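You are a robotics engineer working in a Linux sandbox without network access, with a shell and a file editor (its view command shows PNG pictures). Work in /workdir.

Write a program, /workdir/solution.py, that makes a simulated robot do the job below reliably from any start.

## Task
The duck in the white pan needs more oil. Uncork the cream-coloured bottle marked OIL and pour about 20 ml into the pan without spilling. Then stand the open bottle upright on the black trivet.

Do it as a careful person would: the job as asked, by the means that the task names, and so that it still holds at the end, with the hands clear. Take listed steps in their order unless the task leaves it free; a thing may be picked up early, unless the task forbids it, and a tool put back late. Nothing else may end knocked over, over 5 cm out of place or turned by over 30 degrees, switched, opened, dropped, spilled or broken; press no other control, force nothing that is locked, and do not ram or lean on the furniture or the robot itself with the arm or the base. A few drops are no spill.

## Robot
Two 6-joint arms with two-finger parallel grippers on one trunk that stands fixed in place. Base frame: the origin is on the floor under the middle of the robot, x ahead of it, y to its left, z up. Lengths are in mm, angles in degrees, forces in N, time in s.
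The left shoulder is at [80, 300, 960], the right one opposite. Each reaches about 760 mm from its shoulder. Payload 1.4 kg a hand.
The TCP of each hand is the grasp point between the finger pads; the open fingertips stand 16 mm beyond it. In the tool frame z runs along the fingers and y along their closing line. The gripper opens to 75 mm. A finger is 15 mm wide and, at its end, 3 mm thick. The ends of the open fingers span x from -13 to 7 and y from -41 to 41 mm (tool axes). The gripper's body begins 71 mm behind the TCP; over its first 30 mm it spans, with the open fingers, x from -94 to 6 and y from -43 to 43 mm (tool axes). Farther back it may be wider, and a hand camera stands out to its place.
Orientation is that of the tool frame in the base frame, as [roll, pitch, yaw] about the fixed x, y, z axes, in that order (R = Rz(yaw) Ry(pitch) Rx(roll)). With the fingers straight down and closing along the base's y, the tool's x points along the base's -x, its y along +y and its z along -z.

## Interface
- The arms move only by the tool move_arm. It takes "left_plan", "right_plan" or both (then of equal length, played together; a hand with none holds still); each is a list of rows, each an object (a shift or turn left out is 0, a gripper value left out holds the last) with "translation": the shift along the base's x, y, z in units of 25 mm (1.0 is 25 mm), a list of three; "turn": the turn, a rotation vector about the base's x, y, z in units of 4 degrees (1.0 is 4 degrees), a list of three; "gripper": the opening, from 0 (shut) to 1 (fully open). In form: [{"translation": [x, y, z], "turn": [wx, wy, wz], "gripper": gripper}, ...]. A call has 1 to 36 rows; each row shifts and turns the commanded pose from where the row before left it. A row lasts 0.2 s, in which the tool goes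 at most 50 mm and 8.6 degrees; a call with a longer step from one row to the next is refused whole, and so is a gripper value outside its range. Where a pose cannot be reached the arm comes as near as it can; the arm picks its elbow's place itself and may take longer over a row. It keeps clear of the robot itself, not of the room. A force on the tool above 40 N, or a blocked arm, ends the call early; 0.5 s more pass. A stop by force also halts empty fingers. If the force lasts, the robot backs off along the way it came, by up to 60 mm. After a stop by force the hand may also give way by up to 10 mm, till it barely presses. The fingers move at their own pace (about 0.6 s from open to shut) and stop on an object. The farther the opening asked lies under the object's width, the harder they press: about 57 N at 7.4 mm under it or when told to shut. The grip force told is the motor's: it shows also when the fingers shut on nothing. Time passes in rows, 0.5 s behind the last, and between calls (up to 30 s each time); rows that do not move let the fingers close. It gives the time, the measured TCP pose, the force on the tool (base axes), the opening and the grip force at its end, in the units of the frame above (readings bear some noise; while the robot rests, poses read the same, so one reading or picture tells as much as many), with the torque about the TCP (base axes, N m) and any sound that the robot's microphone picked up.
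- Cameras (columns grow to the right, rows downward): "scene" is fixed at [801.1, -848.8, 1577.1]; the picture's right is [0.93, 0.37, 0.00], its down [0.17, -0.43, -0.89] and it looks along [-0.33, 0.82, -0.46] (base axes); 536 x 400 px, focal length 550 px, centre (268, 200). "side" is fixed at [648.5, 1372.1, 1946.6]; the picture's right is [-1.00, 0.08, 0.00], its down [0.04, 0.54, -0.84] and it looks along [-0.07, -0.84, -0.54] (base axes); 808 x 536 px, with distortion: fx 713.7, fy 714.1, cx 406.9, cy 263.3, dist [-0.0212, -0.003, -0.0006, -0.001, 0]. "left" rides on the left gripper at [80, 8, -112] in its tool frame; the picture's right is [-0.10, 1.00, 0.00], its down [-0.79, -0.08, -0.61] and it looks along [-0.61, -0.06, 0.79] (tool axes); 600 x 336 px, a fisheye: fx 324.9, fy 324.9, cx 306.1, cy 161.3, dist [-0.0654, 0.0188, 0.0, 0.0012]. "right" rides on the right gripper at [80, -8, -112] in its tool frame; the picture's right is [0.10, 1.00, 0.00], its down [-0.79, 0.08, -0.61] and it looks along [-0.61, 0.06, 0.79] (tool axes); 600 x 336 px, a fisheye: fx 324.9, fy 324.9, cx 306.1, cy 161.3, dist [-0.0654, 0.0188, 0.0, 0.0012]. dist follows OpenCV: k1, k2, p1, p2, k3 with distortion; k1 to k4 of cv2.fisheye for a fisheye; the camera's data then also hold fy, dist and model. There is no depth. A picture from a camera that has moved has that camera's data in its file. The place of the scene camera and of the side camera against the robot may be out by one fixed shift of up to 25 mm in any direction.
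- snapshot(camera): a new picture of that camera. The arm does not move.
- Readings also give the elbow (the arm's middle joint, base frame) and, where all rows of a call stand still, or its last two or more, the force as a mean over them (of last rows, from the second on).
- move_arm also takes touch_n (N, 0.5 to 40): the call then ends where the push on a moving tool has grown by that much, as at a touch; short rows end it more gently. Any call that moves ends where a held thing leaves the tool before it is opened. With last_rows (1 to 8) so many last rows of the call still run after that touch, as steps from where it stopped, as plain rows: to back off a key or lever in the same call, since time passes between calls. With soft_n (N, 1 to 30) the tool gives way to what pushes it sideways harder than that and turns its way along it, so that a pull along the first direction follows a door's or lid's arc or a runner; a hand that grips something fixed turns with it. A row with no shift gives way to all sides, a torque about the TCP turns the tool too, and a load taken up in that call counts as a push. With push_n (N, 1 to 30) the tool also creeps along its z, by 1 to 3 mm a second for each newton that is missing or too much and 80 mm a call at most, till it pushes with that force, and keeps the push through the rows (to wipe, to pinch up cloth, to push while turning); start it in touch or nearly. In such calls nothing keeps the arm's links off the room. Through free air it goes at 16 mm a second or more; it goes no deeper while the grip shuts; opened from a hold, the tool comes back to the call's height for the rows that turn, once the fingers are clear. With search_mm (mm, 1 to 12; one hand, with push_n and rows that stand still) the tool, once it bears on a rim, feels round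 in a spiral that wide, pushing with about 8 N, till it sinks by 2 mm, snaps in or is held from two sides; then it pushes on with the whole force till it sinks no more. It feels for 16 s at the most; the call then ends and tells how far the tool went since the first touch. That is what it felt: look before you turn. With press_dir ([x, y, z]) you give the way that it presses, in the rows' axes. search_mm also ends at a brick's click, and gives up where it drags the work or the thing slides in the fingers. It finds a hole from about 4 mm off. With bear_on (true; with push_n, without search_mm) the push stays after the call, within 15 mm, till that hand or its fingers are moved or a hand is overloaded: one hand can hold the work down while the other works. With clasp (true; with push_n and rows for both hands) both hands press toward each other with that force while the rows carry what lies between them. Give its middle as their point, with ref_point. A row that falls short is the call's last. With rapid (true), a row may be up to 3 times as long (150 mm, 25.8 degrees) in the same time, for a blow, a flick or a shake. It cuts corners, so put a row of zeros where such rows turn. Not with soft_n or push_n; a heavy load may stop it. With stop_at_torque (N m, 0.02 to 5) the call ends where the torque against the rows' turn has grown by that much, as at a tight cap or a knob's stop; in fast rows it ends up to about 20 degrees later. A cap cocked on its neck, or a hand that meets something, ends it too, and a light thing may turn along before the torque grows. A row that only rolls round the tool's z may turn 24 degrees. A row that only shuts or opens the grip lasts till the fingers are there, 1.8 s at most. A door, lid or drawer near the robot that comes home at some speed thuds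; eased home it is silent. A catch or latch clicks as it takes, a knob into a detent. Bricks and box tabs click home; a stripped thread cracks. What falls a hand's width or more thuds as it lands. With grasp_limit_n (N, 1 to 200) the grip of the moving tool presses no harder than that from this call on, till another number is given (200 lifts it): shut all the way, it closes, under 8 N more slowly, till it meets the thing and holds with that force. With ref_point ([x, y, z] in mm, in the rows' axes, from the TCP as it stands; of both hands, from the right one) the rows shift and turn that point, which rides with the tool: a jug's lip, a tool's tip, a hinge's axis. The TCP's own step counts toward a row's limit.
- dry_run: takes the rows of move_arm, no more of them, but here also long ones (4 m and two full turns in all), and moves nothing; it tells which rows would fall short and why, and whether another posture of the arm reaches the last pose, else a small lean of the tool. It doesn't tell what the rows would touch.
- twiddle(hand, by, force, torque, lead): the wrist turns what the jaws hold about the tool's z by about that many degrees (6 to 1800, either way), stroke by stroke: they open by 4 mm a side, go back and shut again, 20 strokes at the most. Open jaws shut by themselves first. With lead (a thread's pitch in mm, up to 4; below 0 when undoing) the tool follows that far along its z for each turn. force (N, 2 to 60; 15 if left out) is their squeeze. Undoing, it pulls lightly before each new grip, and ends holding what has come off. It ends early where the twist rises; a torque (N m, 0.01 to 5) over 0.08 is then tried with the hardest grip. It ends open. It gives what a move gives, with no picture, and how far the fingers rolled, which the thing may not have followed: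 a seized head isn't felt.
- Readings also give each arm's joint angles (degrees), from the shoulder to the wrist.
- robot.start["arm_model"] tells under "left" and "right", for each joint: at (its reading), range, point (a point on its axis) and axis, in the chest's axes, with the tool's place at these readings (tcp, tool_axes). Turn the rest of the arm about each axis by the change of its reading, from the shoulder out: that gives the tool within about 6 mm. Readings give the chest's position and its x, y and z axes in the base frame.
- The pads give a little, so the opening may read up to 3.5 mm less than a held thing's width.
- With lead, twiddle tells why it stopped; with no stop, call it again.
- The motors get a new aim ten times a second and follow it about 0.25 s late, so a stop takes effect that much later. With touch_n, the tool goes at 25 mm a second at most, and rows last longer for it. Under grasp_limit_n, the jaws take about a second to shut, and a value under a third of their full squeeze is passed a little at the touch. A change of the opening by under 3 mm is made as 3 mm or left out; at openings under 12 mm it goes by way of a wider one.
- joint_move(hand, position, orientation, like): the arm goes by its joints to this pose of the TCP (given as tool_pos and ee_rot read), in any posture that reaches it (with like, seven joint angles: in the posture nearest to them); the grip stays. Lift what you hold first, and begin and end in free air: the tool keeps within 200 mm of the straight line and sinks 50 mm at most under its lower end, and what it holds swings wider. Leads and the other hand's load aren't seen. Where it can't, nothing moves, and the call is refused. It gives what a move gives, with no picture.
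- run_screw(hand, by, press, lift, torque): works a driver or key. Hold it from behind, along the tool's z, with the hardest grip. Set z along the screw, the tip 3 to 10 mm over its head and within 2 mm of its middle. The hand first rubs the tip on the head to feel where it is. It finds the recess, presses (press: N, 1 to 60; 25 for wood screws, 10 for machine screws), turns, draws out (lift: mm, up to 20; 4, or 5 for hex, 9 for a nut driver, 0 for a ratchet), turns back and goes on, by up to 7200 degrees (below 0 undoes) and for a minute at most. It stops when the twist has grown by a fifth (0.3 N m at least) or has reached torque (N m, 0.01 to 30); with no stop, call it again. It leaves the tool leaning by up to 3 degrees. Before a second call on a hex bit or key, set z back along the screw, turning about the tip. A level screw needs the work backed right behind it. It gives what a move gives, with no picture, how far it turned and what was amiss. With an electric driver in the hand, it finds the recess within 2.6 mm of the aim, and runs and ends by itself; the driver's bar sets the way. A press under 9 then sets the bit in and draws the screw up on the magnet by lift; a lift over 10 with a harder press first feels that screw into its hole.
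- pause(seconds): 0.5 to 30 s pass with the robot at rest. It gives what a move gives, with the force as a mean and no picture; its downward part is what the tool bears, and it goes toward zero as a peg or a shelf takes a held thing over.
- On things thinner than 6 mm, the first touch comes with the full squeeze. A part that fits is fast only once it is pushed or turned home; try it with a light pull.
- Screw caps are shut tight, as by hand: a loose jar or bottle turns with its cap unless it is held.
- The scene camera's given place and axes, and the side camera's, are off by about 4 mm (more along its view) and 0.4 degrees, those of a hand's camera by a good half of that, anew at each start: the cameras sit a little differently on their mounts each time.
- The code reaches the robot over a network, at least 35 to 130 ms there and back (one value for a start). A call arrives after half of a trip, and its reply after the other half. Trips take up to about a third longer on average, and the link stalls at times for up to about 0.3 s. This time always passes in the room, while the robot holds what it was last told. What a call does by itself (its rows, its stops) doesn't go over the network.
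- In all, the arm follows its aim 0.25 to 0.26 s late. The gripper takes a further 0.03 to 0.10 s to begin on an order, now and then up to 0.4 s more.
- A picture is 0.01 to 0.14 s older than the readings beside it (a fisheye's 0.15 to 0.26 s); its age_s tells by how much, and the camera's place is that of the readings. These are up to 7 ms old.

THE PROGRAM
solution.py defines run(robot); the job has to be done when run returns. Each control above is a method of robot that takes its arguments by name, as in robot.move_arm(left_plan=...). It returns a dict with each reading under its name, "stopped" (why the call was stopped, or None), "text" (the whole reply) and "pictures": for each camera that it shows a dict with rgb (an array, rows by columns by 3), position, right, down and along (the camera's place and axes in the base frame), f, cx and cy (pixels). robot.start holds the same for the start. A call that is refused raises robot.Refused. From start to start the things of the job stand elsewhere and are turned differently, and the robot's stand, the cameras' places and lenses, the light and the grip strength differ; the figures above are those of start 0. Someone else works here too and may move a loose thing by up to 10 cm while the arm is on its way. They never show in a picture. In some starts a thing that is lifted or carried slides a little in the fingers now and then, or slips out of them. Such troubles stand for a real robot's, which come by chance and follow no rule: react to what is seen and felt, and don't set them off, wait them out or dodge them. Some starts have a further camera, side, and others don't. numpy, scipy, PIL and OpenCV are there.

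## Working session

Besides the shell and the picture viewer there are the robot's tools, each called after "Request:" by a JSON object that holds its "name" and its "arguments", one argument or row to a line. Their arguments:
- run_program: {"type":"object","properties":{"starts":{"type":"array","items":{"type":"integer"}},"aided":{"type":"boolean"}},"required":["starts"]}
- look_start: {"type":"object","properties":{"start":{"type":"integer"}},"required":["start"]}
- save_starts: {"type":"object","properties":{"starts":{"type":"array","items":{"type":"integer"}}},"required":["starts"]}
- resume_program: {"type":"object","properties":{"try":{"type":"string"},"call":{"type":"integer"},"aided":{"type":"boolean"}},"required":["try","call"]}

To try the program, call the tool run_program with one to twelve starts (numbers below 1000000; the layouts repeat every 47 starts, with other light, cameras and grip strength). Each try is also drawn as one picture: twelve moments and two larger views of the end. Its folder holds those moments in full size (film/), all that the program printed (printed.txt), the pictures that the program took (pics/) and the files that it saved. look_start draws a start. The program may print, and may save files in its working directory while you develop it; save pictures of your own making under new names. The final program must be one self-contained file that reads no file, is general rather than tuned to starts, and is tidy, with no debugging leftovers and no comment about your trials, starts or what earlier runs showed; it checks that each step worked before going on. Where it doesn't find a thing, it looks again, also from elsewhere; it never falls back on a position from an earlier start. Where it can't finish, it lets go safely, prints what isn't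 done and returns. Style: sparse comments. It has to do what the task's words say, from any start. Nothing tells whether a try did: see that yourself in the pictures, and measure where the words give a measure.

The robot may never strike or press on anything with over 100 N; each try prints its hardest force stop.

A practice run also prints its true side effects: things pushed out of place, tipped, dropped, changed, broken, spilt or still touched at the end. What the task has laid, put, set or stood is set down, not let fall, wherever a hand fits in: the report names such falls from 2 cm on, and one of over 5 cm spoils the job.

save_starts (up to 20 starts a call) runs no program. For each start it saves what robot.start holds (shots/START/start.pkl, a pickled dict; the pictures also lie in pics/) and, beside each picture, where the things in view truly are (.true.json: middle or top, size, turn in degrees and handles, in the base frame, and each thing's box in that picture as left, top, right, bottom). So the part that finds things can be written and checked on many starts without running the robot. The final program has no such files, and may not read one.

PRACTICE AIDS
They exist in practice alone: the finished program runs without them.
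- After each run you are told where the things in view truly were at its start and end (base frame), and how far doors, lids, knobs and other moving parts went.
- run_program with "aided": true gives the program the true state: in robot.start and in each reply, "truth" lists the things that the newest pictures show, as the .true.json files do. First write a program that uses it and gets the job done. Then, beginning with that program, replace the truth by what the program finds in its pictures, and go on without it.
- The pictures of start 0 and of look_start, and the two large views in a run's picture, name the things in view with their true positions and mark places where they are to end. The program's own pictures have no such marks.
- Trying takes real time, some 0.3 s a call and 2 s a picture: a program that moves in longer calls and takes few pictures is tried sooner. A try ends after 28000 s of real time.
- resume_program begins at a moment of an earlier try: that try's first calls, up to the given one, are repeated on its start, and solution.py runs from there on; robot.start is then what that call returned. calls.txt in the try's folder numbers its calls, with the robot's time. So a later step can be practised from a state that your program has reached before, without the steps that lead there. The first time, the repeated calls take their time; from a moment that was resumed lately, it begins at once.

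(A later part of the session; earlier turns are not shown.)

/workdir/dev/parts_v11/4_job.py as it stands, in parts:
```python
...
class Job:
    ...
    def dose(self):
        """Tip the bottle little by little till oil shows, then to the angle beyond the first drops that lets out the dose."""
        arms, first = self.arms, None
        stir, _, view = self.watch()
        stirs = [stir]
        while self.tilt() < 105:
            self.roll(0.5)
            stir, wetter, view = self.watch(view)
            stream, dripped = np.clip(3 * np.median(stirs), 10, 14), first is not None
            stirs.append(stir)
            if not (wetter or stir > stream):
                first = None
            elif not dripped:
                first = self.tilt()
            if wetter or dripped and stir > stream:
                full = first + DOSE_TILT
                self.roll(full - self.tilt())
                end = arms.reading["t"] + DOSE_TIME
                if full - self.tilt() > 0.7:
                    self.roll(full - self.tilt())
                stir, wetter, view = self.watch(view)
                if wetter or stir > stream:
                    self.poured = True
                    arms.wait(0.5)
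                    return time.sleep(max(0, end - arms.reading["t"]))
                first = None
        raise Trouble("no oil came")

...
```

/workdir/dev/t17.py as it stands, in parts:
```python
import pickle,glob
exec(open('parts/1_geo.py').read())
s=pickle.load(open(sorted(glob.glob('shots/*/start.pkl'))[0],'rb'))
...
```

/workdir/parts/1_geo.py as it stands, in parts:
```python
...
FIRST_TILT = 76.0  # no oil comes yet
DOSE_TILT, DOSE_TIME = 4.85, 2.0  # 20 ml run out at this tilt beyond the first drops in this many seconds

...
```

Request:
{"name": "run_program", "arguments": {
  "starts": [1045,1046,1047,1048,1049,1050,1051,1052,1053,1054]
}}

```text
start 1045: the program ran to its end; ended at 192 s after 253 calls; force stops 0; side effects: spilled 81 ml or g; oil is still touched; something was spilt; picture: runs/108_start1045/film.png
truly, at the start (base frame, mm): oil bottle middle [402.0, -116.0, 976.0], turned -17.0 degrees; shallow casserole pan middle [770.0, -160.0, 934.0], turned -90.0 degrees; trivet top [435.0, 53.0, 918.0], turned 162.0 degrees; trivet middle [435.0, 53.0, 909.0], turned 162.0 degrees; cork stopper middle [402.0, -116.0, 1055.0], turned -17.0 degrees; steel mixing bowl middle [715.0, 350.0, 950.0], turned -90.0 degrees; top drawer unit drawer middle [640.0, 300.0, 777.0], slid to 0.0 (shut 0.0, open 635.0); right zone key middle [624.0, -300.0, 905.0], slid to -0.0 (shut 0.0, open 2.0)
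truly, at the end (base frame, mm): oil bottle middle [494.0, -228.0, 1092.0], turned -1.0 degrees; shallow casserole pan middle [770.0, -160.0, 934.0], turned -90.0 degrees; trivet top [435.0, 53.0, 918.0], turned 162.0 degrees; middle zone key middle [624.0, -245.0, 905.0], slid to -0.0 (shut 0.0, open 2.0); left zone key middle [624.0, -190.0, 905.0], slid to -0.0 (shut 0.0, open 2.0); right zone key middle [624.0, -300.0, 905.0], slid to -0.0 (shut 0.0, open 2.0); duck piece middle [665.0, -186.0, 921.0], turned -90.0 degrees; plus key middle [624.0, -125.0, 905.0], slid to -0.0 (shut 0.0, open 2.0); duck piece middle [680.0, -240.0, 921.0], turned -90.0 degrees; cork stopper middle [460.0, 269.0, 913.0], turned 175.0 degrees; duck piece middle [690.0, -204.0, 923.0], turned -90.0 degrees; duck piece middle [685.0, -157.0, 919.0], turned -90.0 degrees; duck piece middle [704.0, -258.0, 924.0], turned -90.0 degrees; minus key middle [624.0, -85.0, 905.0], slid to -0.0 (shut 0.0, open 2.0); trivet middle [435.0, 53.0, 909.0], turned 162.0 degrees; duck piece middle [704.0, -220.0, 920.0], turned -90.0 degrees
truly, parts that move: top drawer unit drawer slides from 0 (shut) to 635 (open) mm: 0 at the start, 0 to 0 on the way, 0 at the end; right zone key slides from 0 (shut) to 2 (open) mm: -0 at the start, -0 to -0 on the way, -0 at the end; left zone key slides from 0 (shut) to 2 (open) mm: -0 at the start, -0 to -0 on the way, -0 at the end; middle zone key slides from 0 (shut) to 2 (open) mm: -0 at the start, -0 to -0 on the way, -0 at the end; plus key slides from 0 (shut) to 2 (open) mm: -0 at the start, -0 to -0 on the way, -0 at the end; minus key slides from 0 (shut) to 2 (open) mm: -0 at the start, -0 to -0 on the way, -0 at the end; hob power key slides from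 0 (shut) to 2 (open) mm: -0 at the start, -0 to -0 on the way, -0 at the end
gap 42.5 grip 85 dumped at 114 tilts [85.01 85.3  86.03 90.5 ]

start 1046: the program ran to its end; ended at 172 s after 235 calls; force stops 0; side effects: spilled 86 ml or g; oil is still touched; something was spilt; picture: runs/108_start1046/film.png
truly, at the start (base frame, mm): oil bottle middle [441.0, -158.0, 976.0], turned -95.0 degrees; shallow casserole pan middle [770.0, -60.0, 934.0], turned -90.0 degrees; trivet top [456.0, 154.0, 918.0], turned 66.0 degrees; trivet middle [456.0, 154.0, 909.0], turned 66.0 degrees; cork stopper middle [441.0, -158.0, 1055.0], turned -95.0 degrees; top drawer unit drawer middle [640.0, 400.0, 777.0], slid to 0.0 (shut 0.0, open 635.0); slotted turner middle [758.0, 267.0, 916.0], turned -2.0 degrees; steel mixing bowl middle [715.0, 450.0, 950.0], turned -90.0 degrees
truly, at the end (base frame, mm): oil bottle middle [491.0, -227.0, 1102.0], turned -82.0 degrees; shallow casserole pan middle [770.0, -60.0, 934.0], turned -90.0 degrees; trivet top [456.0, 154.0, 918.0], turned 66.0 degrees; right zone key middle [624.0, -200.0, 905.0], slid to -0.0 (shut 0.0, open 2.0); middle zone key middle [624.0, -145.0, 905.0], slid to -0.0 (shut 0.0, open 2.0); trivet middle [456.0, 154.0, 909.0], turned 66.0 degrees; left zone key middle [624.0, -90.0, 905.0], slid to -0.0 (shut 0.0, open 2.0); duck piece middle [680.0, -140.0, 921.0], turned -90.0 degrees; duck piece middle [704.0, -158.0, 924.0], turned -90.0 degrees; duck piece middle [665.0, -86.0, 921.0], turned -90.0 degrees; duck piece middle [690.0, -104.0, 923.0], turned -90.0 degrees; duck piece middle [720.0, -168.0, 921.0], turned -90.0 degrees; duck piece middle [704.0, -120.0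, 920.0], turned -90.0 degrees; duck piece middle [728.0, -144.0, 922.0], turned -90.0 degrees; plus key middle [624.0, -25.0, 905.0], slid to -0.0 (shut 0.0, open 2.0); duck piece middle [685.0, -57.0, 919.0], turned -90.0 degrees
truly, parts that move: top drawer unit drawer slides from 0 (shut) to 635 (open) mm: 0 at the start, 0 to 0 on the way, 0 at the end; right zone key slides from 0 (shut) to 2 (open) mm: -0 at the start, -0 to -0 on the way, -0 at the end; middle zone key slides from 0 (shut) to 2 (open) mm: -0 at the start, -0 to -0 on the way, -0 at the end; left zone key slides from 0 (shut) to 2 (open) mm: -0 at the start, -0 to -0 on the way, -0 at the end; plus key slides from 0 (shut) to 2 (open) mm: -0 at the start, -0 to -0 on the way, -0 at the end; minus key slides from 0 (shut) to 2 (open) mm: -0 at the start, -0 to -0 on the way, -0 at the end; hob power key slides from 0 (shut) to 2 (open) mm: -0 at the start, -0 to -0 on the way, -0 at the end
gap 48.4 grip 93 dumped at 109 tilts [83.56 83.95 84.47 88.5 ]

start 1047: the program ran to its end; ended at 181 s after 265 calls; force stops 0; side effects: spilled 66 ml or g; oil is still touched; something was spilt; picture: runs/108_start1047/film.png
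truly, at the start (base frame, mm): oil bottle middle [420.0, -153.0, 976.0], turned 134.0 degrees; shallow casserole pan middle [770.0, -160.0, 934.0], turned -90.0 degrees; trivet top [429.0, 84.0, 918.0], turned -65.0 degrees; trivet middle [429.0, 84.0, 909.0], turned -65.0 degrees; cork stopper middle [420.0, -153.0, 1055.0], turned 134.0 degrees; steel mixing bowl middle [715.0, 350.0, 950.0], turned -90.0 degrees; top drawer unit drawer middle [640.0, 300.0, 777.0], slid to 0.0 (shut 0.0, open 635.0); right zone key middle [624.0, -300.0, 905.0], slid to -0.0 (shut 0.0, open 2.0)
truly, at the end (base frame, mm): oil bottle middle [501.0, -228.0, 1086.0], turned 86.0 degrees; shallow casserole pan middle [770.0, -160.0, 934.0], turned -90.0 degrees; trivet top [429.0, 84.0, 918.0], turned -65.0 degrees; middle zone key middle [624.0, -245.0, 905.0], slid to -0.0 (shut 0.0, open 2.0); left zone key middle [624.0, -190.0, 905.0], slid to -0.0 (shut 0.0, open 2.0); right zone key middle [624.0, -300.0, 905.0], slid to -0.0 (shut 0.0, open 2.0); duck piece middle [665.0, -186.0, 921.0], turned -90.0 degrees; plus key middle [624.0, -125.0, 905.0], slid to -0.0 (shut 0.0, open 2.0); duck piece middle [680.0, -240.0, 921.0], turned -90.0 degrees; duck piece middle [690.0, -205.0, 923.0], turned -93.0 degrees; duck piece middle [686.0, -157.0, 919.0], turned -90.0 degrees; minus key middle [624.0, -85.0, 905.0], slid to -0.0 (shut 0.0, open 2.0); duck piece middle [704.0, -258.0, 924.0], turned -90.0 degrees; duck piece middle [704.0, -220.0, 920.0], turned -89.0 degrees; duck piece middle [668.0, -96.0, 924.0], turned -90.0 degrees; cork stopper middle [444.0, 283.0, 913.0], turned -94.0 degrees
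truly, parts that move: top drawer unit drawer slides from 0 (shut) to 635 (open) mm: 0 at the start, 0 to 0 on the way, 0 at the end; right zone key slides from 0 (shut) to 2 (open) mm: -0 at the start, -0 to -0 on the way, -0 at the end; middle zone key slides from 0 (shut) to 2 (open) mm: -0 at the start, -0 to -0 on the way, -0 at the end; left zone key slides from 0 (shut) to 2 (open) mm: -0 at the start, -0 to -0 on the way, -0 at the end; plus key slides from 0 (shut) to 2 (open) mm: -0 at the start, -0 to -0 on the way, -0 at the end; minus key slides from 0 (shut) to 2 (open) mm: -0 at the start, -0 to -0 on the way, -0 at the end; hob power key slides from 0 (shut) to 2 (open) mm: -0 at the start, -0 to -0 on the way, -0 at the end
gap 48.6 grip 84 dumped at 112 tilts [85.63 85.87 86.55 90.25]

start 1048: the program ran to its end; ended at 188 s after 262 calls; force stops 0; side effects: spilled 67 ml or g; oil is still touched; something was spilt; picture: runs/108_start1048/film.png
truly, at the start (base frame, mm): oil bottle middle [543.0, -238.0, 976.0], turned -144.0 degrees; shallow casserole pan middle [770.0, -160.0, 934.0], turned -90.0 degrees; trivet top [429.0, 104.0, 918.0], turned 174.0 degrees; trivet middle [429.0, 104.0, 909.0], turned 174.0 degrees; cork stopper middle [543.0, -238.0, 1055.0], turned -144.0 degrees; steel mixing bowl middle [715.0, 350.0, 950.0], turned -90.0 degrees; top drawer unit drawer middle [640.0, 300.0, 777.0], slid to 0.0 (shut 0.0, open 635.0); right zone key middle [624.0, -300.0, 905.0], slid to -0.0 (shut 0.0, open 2.0)
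truly, at the end (base frame, mm): oil bottle middle [499.0, -228.0, 1089.0], turned 180.0 degrees; shallow casserole pan middle [770.0, -160.0, 934.0], turned -90.0 degrees; trivet top [429.0, 104.0, 918.0], turned 174.0 degrees; middle zone key middle [624.0, -245.0, 905.0], slid to -0.0 (shut 0.0, open 2.0); left zone key middle [624.0, -190.0, 905.0], slid to -0.0 (shut 0.0, open 2.0); right zone key middle [624.0, -300.0, 905.0], slid to -0.0 (shut 0.0, open 2.0); duck piece middle [665.0, -186.0, 921.0], turned -90.0 degrees; plus key middle [624.0, -125.0, 905.0], slid to -0.0 (shut 0.0, open 2.0); duck piece middle [680.0, -240.0, 921.0], turned -90.0 degrees; duck piece middle [690.0, -204.0, 923.0], turned -90.0 degrees; duck piece middle [685.0, -157.0, 919.0], turned -90.0 degrees; duck piece middle [704.0, -258.0, 924.0], turned -90.0 degrees; minus key middle [624.0, -85.0, 905.0], slid to -0.0 (shut 0.0, open 2.0); duck piece middle [704.0, -220.0, 920.0], turned -90.0 degrees; duck piece middle [668.0, -96.0, 924.0], turned -90.0 degrees; duck piece middle [709.0, -173.0, 918.0], turned -90.0 degrees
truly, parts that move: top drawer unit drawer slides from 0 (shut) to 635 (open) mm: 0 at the start, 0 to 0 on the way, 0 at the end; right zone key slides from 0 (shut) to 2 (open) mm: -0 at the start, -0 to -0 on the way, -0 at the end; middle zone key slides from 0 (shut) to 2 (open) mm: -0 at the start, -0 to -0 on the way, -0 at the end; left zone key slides from 0 (shut) to 2 (open) mm: -0 at the start, -0 to -0 on the way, -0 at the end; plus key slides from 0 (shut) to 2 (open) mm: -0 at the start, -0 to -0 on the way, -0 at the end; minus key slides from 0 (shut) to 2 (open) mm: -0 at the start, -0 to -0 on the way, -0 at the end; hob power key slides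 from 0 (shut) to 2 (open) mm: -0 at the start, -0 to -0 on the way, -0 at the end
gap 42.6 grip 85 dumped at 114 tilts [85.21 85.3  86.28 90.77]

start 1049: the program ran to its end; ended at 169 s after 242 calls; force stops 0; side effects: spilled 68 ml or g; oil is still touched; something was spilt; picture: runs/108_start1049/film.png
truly, at the start (base frame, mm): oil bottle middle [439.0, -269.0, 976.0], turned 136.0 degrees; shallow casserole pan middle [820.0, -210.0, 934.0], turned -90.0 degrees; trivet top [453.0, -52.0, 918.0], turned -6.0 degrees; cork stopper middle [439.0, -269.0, 1055.0], turned 136.0 degrees; trivet middle [453.0, -52.0, 909.0], turned -6.0 degrees; right zone key middle [674.0, -350.0, 905.0], slid to -0.0 (shut 0.0, open 2.0); middle zone key middle [674.0, -295.0, 905.0], slid to -0.0 (shut 0.0, open 2.0); top drawer unit drawer middle [690.0, 250.0, 777.0], slid to 0.0 (shut 0.0, open 635.0); left zone key middle [674.0, -240.0, 905.0], slid to -0.0 (shut 0.0, open 2.0); top pan drawer unit pan drawer middle [689.0, -450.0, 776.0], slid to 0.0 (shut 0.0, open 635.0); plus key middle [674.0, -175.0, 905.0], slid to -0.0 (shut 0.0, open 2.0); duck piece middle [715.0, -236.0, 921.0], turned -90.0 degrees; duck piece middle [730.0, -290.0, 921.0], turned -90.0 degrees; minus key middle [674.0, -135.0, 905.0], slid to -0.0 (shut 0.0, open 2.0)
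truly, at the end (base frame, mm): oil bottle middle [504.0, -232.0, 1079.0], turned 86.0 degrees; shallow casserole pan middle [820.0, -210.0, 934.0], turned -90.0 degrees; trivet top [453.0, -52.0, 918.0], turned -6.0 degrees; trivet middle [453.0, -52.0, 909.0], turned -6.0 degrees; cork stopper middle [455.0, 178.0, 913.0], turned -107.0 degrees; plus key middle [674.0, -175.0, 905.0], slid to -0.0 (shut 0.0, open 2.0); middle zone key middle [674.0, -295.0, 905.0], slid to -0.0 (shut 0.0, open 2.0); minus key middle [674.0, -135.0, 905.0], slid to -0.0 (shut 0.0, open 2.0); duck piece middle [715.0, -236.0, 921.0], turned -90.0 degrees; right zone key middle [674.0, -350.0, 905.0], slid to -0.0 (shut 0.0, open 2.0); duck piece middle [718.0, -146.0, 924.0], turned -90.0 degrees; duck piece middle [735.0, -207.0, 919.0], turned -90.0 degrees; hob power key middle [674.0, -90.0, 905.0], slid to -0.0 (shut 0.0, open 2.0); duck piece middle [730.0, -290.0, 921.0], turned -90.0 degrees; duck piece middle [740.0, -254.0, 923.0], turned -90.0 degrees; duck piece middle [741.0, -144.0, 920.0], turned -90.0 degrees
truly, parts that move: right zone key slides from 0 (shut) to 2 (open) mm: -0 at the start, -0 to -0 on the way, -0 at the end; middle zone key slides from 0 (shut) to 2 (open) mm: -0 at the start, -0 to -0 on the way, -0 at the end; top drawer unit drawer slides from 0 (shut) to 635 (open) mm: 0 at the start, 0 to 0 on the way, 0 at the end; left zone key slides from 0 (shut) to 2 (open) mm: -0 at the start, -0 to -0 on the way, -0 at the end; top pan drawer unit pan drawer slides from 0 (shut) to 635 (open) mm: 0 at the start, 0 to 0 on the way, 0 at the end; plus key slides from 0 (shut) to 2 (open) mm: -0 at the start, -0 to -0 on the way, -0 at the end; minus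 key slides from 0 (shut) to 2 (open) mm: -0 at the start, -0 to -0 on the way, -0 at the end; hob power key slides from 0 (shut) to 2 (open) mm: -0 at the start, -0 to -0 on the way, -0 at the end
gap 48.3 grip 85 dumped at 116 tilts [84.69 85.04 85.43 89.85]

start 1050: the program ran to its end; ended at 191 s after 284 calls; force stops 0; side effects: spilled 73 ml or g; oil is still touched; something was spilt; picture: runs/108_start1050/film.png
truly, at the start (base frame, mm): oil bottle middle [502.0, -92.0, 976.0], turned 103.0 degrees; shallow casserole pan middle [770.0, -60.0, 934.0], turned -90.0 degrees; trivet top [438.0, 88.0, 918.0], turned -78.0 degrees; trivet middle [438.0, 88.0, 909.0], turned -78.0 degrees; hob power key middle [624.0, 60.0, 905.0], slid to -0.0 (shut 0.0, open 2.0); top drawer unit drawer middle [640.0, 400.0, 777.0], slid to 0.0 (shut 0.0, open 635.0); slotted turner middle [758.0, 267.0, 916.0], turned -2.0 degrees; cork stopper middle [502.0, -92.0, 1055.0], turned 103.0 degrees; steel mixing bowl middle [715.0, 450.0, 950.0], turned -90.0 degrees; minus key middle [624.0, 15.0, 905.0], slid to -0.0 (shut 0.0, open 2.0)
truly, at the end (base frame, mm): oil bottle middle [498.0, -228.0, 1106.0], turned 98.0 degrees; shallow casserole pan middle [770.0, -60.0, 934.0], turned -90.0 degrees; trivet top [438.0, 88.0, 918.0], turned -78.0 degrees; right zone key middle [624.0, -200.0, 905.0], slid to -0.0 (shut 0.0, open 2.0); middle zone key middle [624.0, -145.0, 905.0], slid to -0.0 (shut 0.0, open 2.0); cork stopper middle [451.0, 280.0, 913.0], turned -93.0 degrees; duck piece middle [680.0, -140.0, 921.0], turned -90.0 degrees; left zone key middle [624.0, -90.0, 905.0], slid to -0.0 (shut 0.0, open 2.0); trivet middle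 [438.0, 88.0, 909.0], turned -78.0 degrees; duck piece middle [704.0, -158.0, 924.0], turned -90.0 degrees; duck piece middle [665.0, -86.0, 921.0], turned -90.0 degrees; duck piece middle [690.0, -104.0, 923.0], turned -90.0 degrees; duck piece middle [720.0, -168.0, 921.0], turned -90.0 degrees; duck piece middle [704.0, -120.0, 920.0], turned -90.0 degrees; duck piece middle [728.0, -144.0, 922.0], turned -90.0 degrees; plus key middle [624.0, -25.0, 905.0], slid to -0.0 (shut 0.0, open 2.0)
truly, parts that move: hob power key slides from 0 (shut) to 2 (open) mm: -0 at the start, -0 to -0 on the way, -0 at the end; top drawer unit drawer slides from 0 (shut) to 635 (open) mm: 0 at the start, 0 to 0 on the way, 0 at the end; minus key slides from 0 (shut) to 2 (open) mm: -0 at the start, -0 to -0 on the way, -0 at the end; right zone key slides from 0 (shut) to 2 (open) mm: -0 at the start, -0 to -0 on the way, -0 at the end; middle zone key slides from 0 (shut) to 2 (open) mm: -0 at the start, -0 to -0 on the way, -0 at the end; left zone key slides from 0 (shut) to 2 (open) mm: -0 at the start, -0 to -0 on the way, -0 at the end; plus key slides from 0 (shut) to 2 (open) mm: -0 at the start, -0 to -0 on the way, -0 at the end
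gap 48.5 grip 85 dumped at 111 tilts [86.71 87.   87.85 92.24]

start 1051: the program ran to its end; ended at 199 s after 259 calls; force stops 0; side effects: spilled 73 ml or g; oil is still touched; something was spilt; picture: runs/108_start1051/film.png
truly, at the start (base frame, mm): oil bottle middle [417.0, -194.0, 976.0], turned -1.0 degrees; shallow casserole pan middle [770.0, -160.0, 934.0], turned -90.0 degrees; trivet top [423.0, 123.0, 918.0], turned -148.0 degrees; trivet middle [423.0, 123.0, 909.0], turned -148.0 degrees; cork stopper middle [417.0, -194.0, 1055.0], turned -1.0 degrees; steel mixing bowl middle [715.0, 350.0, 950.0], turned -90.0 degrees; top drawer unit drawer middle [640.0, 300.0, 777.0], slid to 0.0 (shut 0.0, open 635.0); right zone key middle [624.0, -300.0, 905.0], slid to -0.0 (shut 0.0, open 2.0)
truly, at the end (base frame, mm): oil bottle middle [490.0, -225.0, 1106.0], turned -1.0 degrees; shallow casserole pan middle [770.0, -160.0, 934.0], turned -90.0 degrees; trivet top [423.0, 123.0, 918.0], turned -148.0 degrees; middle zone key middle [624.0, -245.0, 905.0], slid to -0.0 (shut 0.0, open 2.0); left zone key middle [624.0, -190.0, 905.0], slid to -0.0 (shut 0.0, open 2.0); right zone key middle [624.0, -300.0, 905.0], slid to -0.0 (shut 0.0, open 2.0); duck piece middle [665.0, -186.0, 921.0], turned -90.0 degrees; plus key middle [624.0, -125.0, 905.0], slid to -0.0 (shut 0.0, open 2.0); duck piece middle [680.0, -240.0, 921.0], turned -90.0 degrees; duck piece middle [690.0, -204.0, 923.0], turned -90.0 degrees; duck piece middle [685.0, -157.0, 919.0], turned -90.0 degrees; minus key middle [624.0, -85.0, 905.0], slid to -0.0 (shut 0.0, open 2.0); cork stopper middle [430.0, 326.0, 913.0], turned -176.0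 degrees; duck piece middle [704.0, -258.0, 924.0], turned -90.0 degrees; trivet middle [423.0, 123.0, 909.0], turned -148.0 degrees; duck piece middle [704.0, -220.0, 920.0], turned -90.0 degrees
truly, parts that move: top drawer unit drawer slides from 0 (shut) to 635 (open) mm: 0 at the start, 0 to 0 on the way, 0 at the end; right zone key slides from 0 (shut) to 2 (open) mm: -0 at the start, -0 to -0 on the way, -0 at the end; left zone key slides from 0 (shut) to 2 (open) mm: -0 at the start, -0 to -0 on the way, -0 at the end; middle zone key slides from 0 (shut) to 2 (open) mm: -0 at the start, -0 to -0 on the way, -0 at the end; plus key slides from 0 (shut) to 2 (open) mm: -0 at the start, -0 to -0 on the way, -0 at the end; minus key slides from 0 (shut) to 2 (open) mm: -0 at the start, -0 to -0 on the way, -0 at the end; hob power key slides from 0 (shut) to 2 (open) mm: -0 at the start, -0 to -0 on the way, -0 at the end
gap 42.6 grip 86 dumped at 114 tilts [85.06 85.62 86.01 90.22]

start 1052: the program ran to its end; ended at 201 s after 286 calls; force stops 0; side effects: spilled 54 ml or g; oil is still touched; something was spilt; picture: runs/108_start1052/film.png
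truly, at the start (base frame, mm): oil bottle middle [389.0, -152.0, 976.0], turned -60.0 degrees; shallow casserole pan middle [770.0, -60.0, 934.0], turned -90.0 degrees; trivet top [436.0, 58.0, 918.0], turned -11.0 degrees; trivet middle [436.0, 58.0, 909.0], turned -11.0 degrees; cork stopper middle [389.0, -152.0, 1055.0], turned -60.0 degrees; hob power key middle [624.0, 60.0, 905.0], slid to -0.0 (shut 0.0, open 2.0); top drawer unit drawer middle [640.0, 400.0, 777.0], slid to 0.0 (shut 0.0, open 635.0); slotted turner middle [758.0, 267.0, 916.0], turned -2.0 degrees; steel mixing bowl middle [715.0, 450.0, 950.0], turned -90.0 degrees; minus key middle [624.0, 15.0, 905.0], slid to -0.0 (shut 0.0, open 2.0)
truly, at the end (base frame, mm): oil bottle middle [496.0, -226.0, 1101.0], turned -84.0 degrees; shallow casserole pan middle [770.0, -60.0, 934.0], turned -90.0 degrees; trivet top [436.0, 58.0, 918.0], turned -11.0 degrees; right zone key middle [624.0, -200.0, 905.0], slid to -0.0 (shut 0.0, open 2.0); middle zone key middle [624.0, -145.0, 905.0], slid to -0.0 (shut 0.0, open 2.0); left zone key middle [624.0, -90.0, 905.0], slid to -0.0 (shut 0.0, open 2.0); cork stopper middle [454.0, 268.0, 913.0], turned 85.0 degrees; duck piece middle [655.0, -74.0, 932.0], turned 97.0 degrees; duck piece middle [709.0, -121.0, 944.0], turned -62.0 degrees; duck piece middle [706.0, -157.0, 921.0], turned -170.0 degrees; trivet middle [436.0, 58.0, 909.0], turned -11.0 degrees; duck piece middle [679.0, -87.0, 917.0], turned -91.0 degrees; duck piece middle [730.0, -181.0, 920.0], turned -28.0 degrees; plus key middle [624.0, -25.0, 905.0], slid to -0.0 (shut 0.0, open 2.0); duck piece middle [747.0, -159.0, 920.0], turned -118.0 degrees; duck piece middle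 [697.0, -48.0, 926.0], turned 135.0 degrees
truly, parts that move: hob power key slides from 0 (shut) to 2 (open) mm: -0 at the start, -0 to -0 on the way, -0 at the end; top drawer unit drawer slides from 0 (shut) to 635 (open) mm: 0 at the start, 0 to 0 on the way, 0 at the end; minus key slides from 0 (shut) to 2 (open) mm: -0 at the start, -0 to -0 on the way, -0 at the end; right zone key slides from 0 (shut) to 2 (open) mm: -0 at the start, -0 to -0 on the way, -0 at the end; middle zone key slides from 0 (shut) to 2 (open) mm: -0 at the start, -0 to -0 on the way, -0 at the end; left zone key slides from 0 (shut) to 2 (open) mm: -0 at the start, -0 to -0 on the way, -0 at the end; plus key slides from 0 (shut) to 2 (open) mm: -0 at the start, -0 to -0 on the way, -0 at the end
gap 48.5 grip 83 dumped at 112 tilts [89.41 89.39 90.08 94.91]

start 1053: the program ran to its end; ended at 216 s after 294 calls; force stops 0; side effects: spilled 69 ml or g; oil is still touched; something was spilt; picture: runs/108_start1053/film.png
truly, at the start (base frame, mm): oil bottle middle [534.0, -78.0, 976.0], turned 120.0 degrees; shallow casserole pan middle [770.0, -10.0, 934.0], turned -90.0 degrees; trivet top [422.0, 168.0, 918.0], turned 48.0 degrees; trivet middle [422.0, 168.0, 909.0], turned 48.0 degrees; hob power key middle [624.0, 110.0, 905.0], slid to -0.0 (shut 0.0, open 2.0); minus key middle [624.0, 65.0, 905.0], slid to -0.0 (shut 0.0, open 2.0); slotted turner middle [758.0, 317.0, 916.0], turned -2.0 degrees; plus key middle [624.0, 25.0, 905.0], slid to -0.0 (shut 0.0, open 2.0); cork stopper middle [534.0, -78.0, 1055.0], turned 120.0 degrees; top drawer unit drawer middle [640.0, 450.0, 777.0], slid to 0.0 (shut 0.0, open 635.0)
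truly, at the end (base frame, mm): oil bottle middle [497.0, -224.0, 1104.0], turned 99.0 degrees; shallow casserole pan middle [770.0, -10.0, 934.0], turned -90.0 degrees; trivet top [422.0, 168.0, 918.0], turned 48.0 degrees; right zone key middle [624.0, -150.0, 905.0], slid to -0.0 (shut 0.0, open 2.0); trivet middle [422.0, 168.0, 909.0], turned 48.0 degrees; middle zone key middle [624.0, -95.0, 905.0], slid to -0.0 (shut 0.0, open 2.0); cork stopper middle [448.0, 386.0, 913.0], turned -76.0 degrees; duck piece middle [680.0, -90.0, 921.0], turned -90.0 degrees; duck piece middle [704.0, -108.0, 924.0], turned -90.0 degrees; left zone key middle [624.0, -40.0, 905.0], slid to -0.0 (shut 0.0, open 2.0); duck piece middle [720.0, -118.0, 921.0], turned -90.0 degrees; duck piece middle [665.0, -36.0, 921.0], turned -90.0 degrees; duck piece middle [690.0, -54.0, 923.0], turned -90.0 degrees; duck piece middle [704.0, -70.0, 920.0], turned -90.0 degrees; spoon rest middle [743.0, -225.0, 915.0], turned -89.0 degrees; duck piece middle [728.0, -94.0, 922.0], turned -90.0 degrees
truly, parts that move: hob power key slides from 0 (shut) to 2 (open) mm: -0 at the start, -0 to -0 on the way, -0 at the end; minus key slides from 0 (shut) to 2 (open) mm: -0 at the start, -0 to -0 on the way, -0 at the end; plus key slides from 0 (shut) to 2 (open) mm: -0 at the start, -0 to -0 on the way, -0 at the end; top drawer unit drawer slides from 0 (shut) to 635 (open) mm: 0 at the start, 0 to 0 on the way, 0 at the end; right zone key slides from 0 (shut) to 2 (open) mm: -0 at the start, -0 to -0 on the way, -0 at the end; middle zone key slides from 0 (shut) to 2 (open) mm: -0 at the start, -0 to -0 on the way, -0 at the end; left zone key slides from 0 (shut) to 2 (open) mm: -0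 at the start, -0 to -0 on the way, -0 at the end; top pan drawer unit pan drawer slides from 0 (shut) to 635 (open) mm: 0 at the start, 0 to 0 on the way, 0 at the end
gap 48.5 grip 82 dumped at 108 tilts [86.31 86.61 87.36 91.88]

start 1054: the program ran to its end; ended at 196 s after 280 calls; force stops 0; side effects: spilled 57 ml or g; oil is still touched; something was spilt; picture: runs/108_start1054/film.png
truly, at the start (base frame, mm): oil bottle middle [399.0, -190.0, 976.0], turned -111.0 degrees; shallow casserole pan middle [770.0, -160.0, 934.0], turned -90.0 degrees; trivet top [448.0, 140.0, 918.0], turned -170.0 degrees; trivet middle [448.0, 140.0, 909.0], turned -170.0 degrees; cork stopper middle [399.0, -190.0, 1055.0], turned -111.0 degrees; top drawer unit drawer middle [640.0, 300.0, 777.0], slid to 0.0 (shut 0.0, open 635.0); steel mixing bowl middle [715.0, 350.0, 950.0], turned -90.0 degrees; right zone key middle [624.0, -300.0, 905.0], slid to -0.0 (shut 0.0, open 2.0)
truly, at the end (base frame, mm): oil bottle middle [493.0, -224.0, 1103.0], turned -91.0 degrees; shallow casserole pan middle [770.0, -160.0, 934.0], turned -90.0 degrees; trivet top [448.0, 140.0, 918.0], turned -170.0 degrees; middle zone key middle [624.0, -245.0, 905.0], slid to -0.0 (shut 0.0, open 2.0); left zone key middle [624.0, -190.0, 905.0], slid to -0.0 (shut 0.0, open 2.0); right zone key middle [624.0, -300.0, 905.0], slid to -0.0 (shut 0.0, open 2.0); duck piece middle [665.0, -186.0, 921.0], turned -90.0 degrees; plus key middle [624.0, -125.0, 905.0], slid to -0.0 (shut 0.0, open 2.0); duck piece middle [680.0, -240.0, 921.0], turned -90.0 degrees; duck piece middle [690.0, -204.0, 923.0], turned -90.0 degrees; duck piece middle [685.0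, -157.0, 919.0], turned -90.0 degrees; minus key middle [624.0, -85.0, 905.0], slid to -0.0 (shut 0.0, open 2.0); duck piece middle [704.0, -258.0, 924.0], turned -90.0 degrees; duck piece middle [704.0, -220.0, 920.0], turned -90.0 degrees; duck piece middle [668.0, -96.0, 924.0], turned -90.0 degrees; trivet middle [448.0, 140.0, 909.0], turned -170.0 degrees
truly, parts that move: top drawer unit drawer slides from 0 (shut) to 635 (open) mm: 0 at the start, 0 to 0 on the way, 0 at the end; right zone key slides from 0 (shut) to 2 (open) mm: -0 at the start, -0 to -0 on the way, -0 at the end; middle zone key slides from 0 (shut) to 2 (open) mm: -0 at the start, -0 to -0 on the way, -0 at the end; left zone key slides from 0 (shut) to 2 (open) mm: -0 at the start, -0 to -0 on the way, -0 at the end; plus key slides from 0 (shut) to 2 (open) mm: -0 at the start, -0 to -0 on the way, -0 at the end; minus key slides from 0 (shut) to 2 (open) mm: -0 at the start, -0 to -0 on the way, -0 at the end; hob power key slides from 0 (shut) to 2 (open) mm: -0 at the start, -0 to -0 on the way, -0 at the end
gap 48.3 grip 82 dumped at 113 tilts [86.78 87.39 87.57 92.25]
```

```bash
cd /workdir; echo "run108 doses (4.85): 23 17 15 22 17 18 21 21 20 18" >> dev/doses.txt; cat > dev/t100.py <<'EOF'
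import numpy as np,glob,re
D={'101':[20,21,16,21,20,19,19,19,19,21],'105':[22,20,17,19,15,18,21,19,19,17],'108':[23,17,15,22,17,18,21,21,20,18]}
T={'101':4.65,'105':4.65,'108':4.85}
rows=[]
for r,doses in D.items():
    for d,dose in zip(sorted(glob.glob('/workdir/runs/%s_*'%r)),doses):
        l=[x for x in open(d+'/printed.txt') if x.startswith('gap')][-1]
        gap=float(l.split()[1]); t=[float(x) for x in re.search(r'\[(.*)\]',l).group(1).split()]
        if t[-1]-t[-2]<2: t=t[:-2]+t[-1:]
        rows.append((dose,gap<45.7,T[r],t[-1]-t[-2],t[-1]-t[-3],t[-2],r=='101'))
A=np.array(rows,float); print(A[:10].round(2))
for r in (0,1,2):
    B=A[10*r:10*r+10]; print('narrow',B[B[:,1]==1,0],'wide',B[B[:,1]==0,0])
for cols in ([1],[1,2],[1,3],[1,4],[1,3,4],[1,3,5],[1,3,6]):
    X=np.c_[np.ones(30),A[:,cols]-A[:,cols].mean(0)*[c not in(1,6) for c in cols]]; c=np.linalg.lstsq(X,A[:,0],rcond=None)[0]; e=A[:,0]-X@c
    print(cols,c.round(2),'+-',(np.sqrt(np.diag(np.linalg.inv(X.T@X)))*e.std()).round(2),'sd %.2f'%e.std())
print(A.mean(0))
EOF
python dev/t100.py; grep -n "^DOSE_TILT" runs/101_start1016/solution.py runs/100_start1016/solution.py; sed -n 1,100p parts/3_motion.py | grep -n "def play" -A28
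```

```text
[[20.    0.    4.65  4.29  4.99 86.94  1.  ]
 [21.    1.    4.65  4.34  5.03 89.93  1.  ]
 [16.    0.    4.65  3.78  4.18 88.22  1.  ]
 [21.    0.    4.65  3.33  3.97 94.85  1.  ]
 [20.    0.    4.65  4.26  4.46 87.19  1.  ]
 [19.    0.    4.65  4.56  4.97 90.19  1.  ]
 [19.    1.    4.65  4.53  4.75 84.48  1.  ]
 [19.    1.    4.65  4.52  5.01 90.44  1.  ]
 [19.    1.    4.65  4.46  4.85 89.91  1.  ]
 [21.    1.    4.65  4.05  4.59 89.47  1.  ]]
narrow [21. 19. 19. 19. 21.] wide [20. 16. 21. 20. 19.]
narrow [22. 19. 21.] wide [20. 17. 15. 18. 19. 19. 17.]
narrow [23. 22. 21.] wide [17. 15. 17. 18. 21. 20. 18.]
[1] [18.26  2.37] +- [0.38 0.63] sd 1.66
[1, 2] [18.25  2.41  1.7 ] +- [0.38 0.63 3.21] sd 1.65
[1, 3] [18.31  2.24  1.19] +- [0.37 0.62 0.97] sd 1.62
[1, 4] [18.32  2.21  1.51] +- [0.36 0.6  0.8 ] sd 1.56
[1, 3, 4] [18.32  2.23 -0.53  1.87] +- [0.36 0.6  1.51 1.29] sd 1.56
[1, 3, 5] [18.3   2.27  1.64  0.24] +- [0.35 0.59 0.94 0.13] sd 1.53
[1, 3, 6] [18.24  2.16  1.32  0.31] +- [0.41 0.64 1.   0.66] sd 1.61
[19.13333333  0.36666667  4.71666667  4.31        4.847      87.53466667
  0.33333333]
runs/101_start1016/solution.py:29:DOSE_TILT, DOSE_TIME = 4.65, 2.0  # 20 ml run out at this tilt beyond the first drops in this many seconds
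runs/100_start1016/solution.py:30:DOSE_TILT, DOSE_TIME = 0.1, 2.0
37:    def play(self, paths, marks, **options):
38-        """Step the command along paths (hand: function from a mark to a pose), a row from mark to mark."""
39-        plans = {hand + "_plan": [{"translation": (shift / 25).tolist(), "turn": (turn / 4).tolist()}
40-                                  for shift, turn in steps_of(path, marks)] for hand, path in paths.items()}
41-        for first in range(0, len(marks) - 1, 36):
42-            self.reading = self.robot.move_arm(**{key: rows[first:first + 36] for key, rows in plans.items()}, **options)
43-            if self.reading["stopped"]:
44-                raise Stopped("a move was %s" % self.reading["stopped"])
45-
46-    def follow(self, paths, pace, rest):
47-        """Play paths from 0 to 1 with a soft start and end."""
48-        size = 8 / pace * max(max(np.linalg.norm(shift) / 40, np.linalg.norm(turn) / 7)
49-                              for path in paths.values() for shift, turn in steps_of(path, np.linspace(0, 1, 9)))
50-        count = 1 if size < 0.35 else int(np.ceil(size + 1.5))
51-        shares = np.minimum(np.minimum(np.arange(1, count + 1), np.arange(count, 0, -1)), 2.5)
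52-        self.play(paths, np.r_[0, np.cumsum(shares) / shares.sum(), np.ones(rest)])
53-
54-    def shift(self, pace=1.0, rest=0, **moves):
55-        """Shift and turn the commanded poses, hand=(shift, turn)."""
56-        self.follow({hand: lambda s, move=move: (s * move[0], rotation(s * move[1]))
57-                     for hand, move in moves.items()}, pace, rest)
58-
59-    def go(self, pace=1.0, exact=False, **targets):
60-        """Move straight to the poses, hand=pose; with exact, correct what is left and come to rest."""
61-        for attempt in range(4 if exact else 1):
62-            errors = {hand: difference(self.pose(hand), target) for hand, target in targets.items()}
63-            if attempt and all(np.linalg.norm(shift) < 3 and np.linalg.norm(turn) < 1 for shift, turn in errors.values()):
64-                break
65-            self.shift(pace, rest=int(exact), **errors)
```

```bash
cd /workdir; python - <<'EOF'
s=open('parts/1_geo.py').read()
s=s.replace("DOSE_TILT, DOSE_TIME = 4.85, 2.0","DOSE_TILT, DOSE_TIME = 4.9, 2.0")
open('parts/1_geo.py','w').write(s)
s=open('parts/4_job.py').read()
old="                full = first + DOSE_TILT\n"
assert old in s
s=s.replace(old,'                full = first + DOSE_TILT * arms.gap("right") / 46  # lying on its narrow side, it gives less a degree\n')
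open('parts/4_job.py','w').write(s)
EOF
echo "run109: DOSE_TILT 4.9*gap/46" >> dev/doses.txt; ./build.sh dev/dump2.py; grep -n "DOSE_TILT" solution.py
```

```text
30:DOSE_TILT, DOSE_TIME = 4.9, 2.0  # 20 ml run out at this tilt beyond the first drops in this many seconds
1035:                full = first + DOSE_TILT * arms.gap("right") / 46  # lying on its narrow side, it gives less a degree
```

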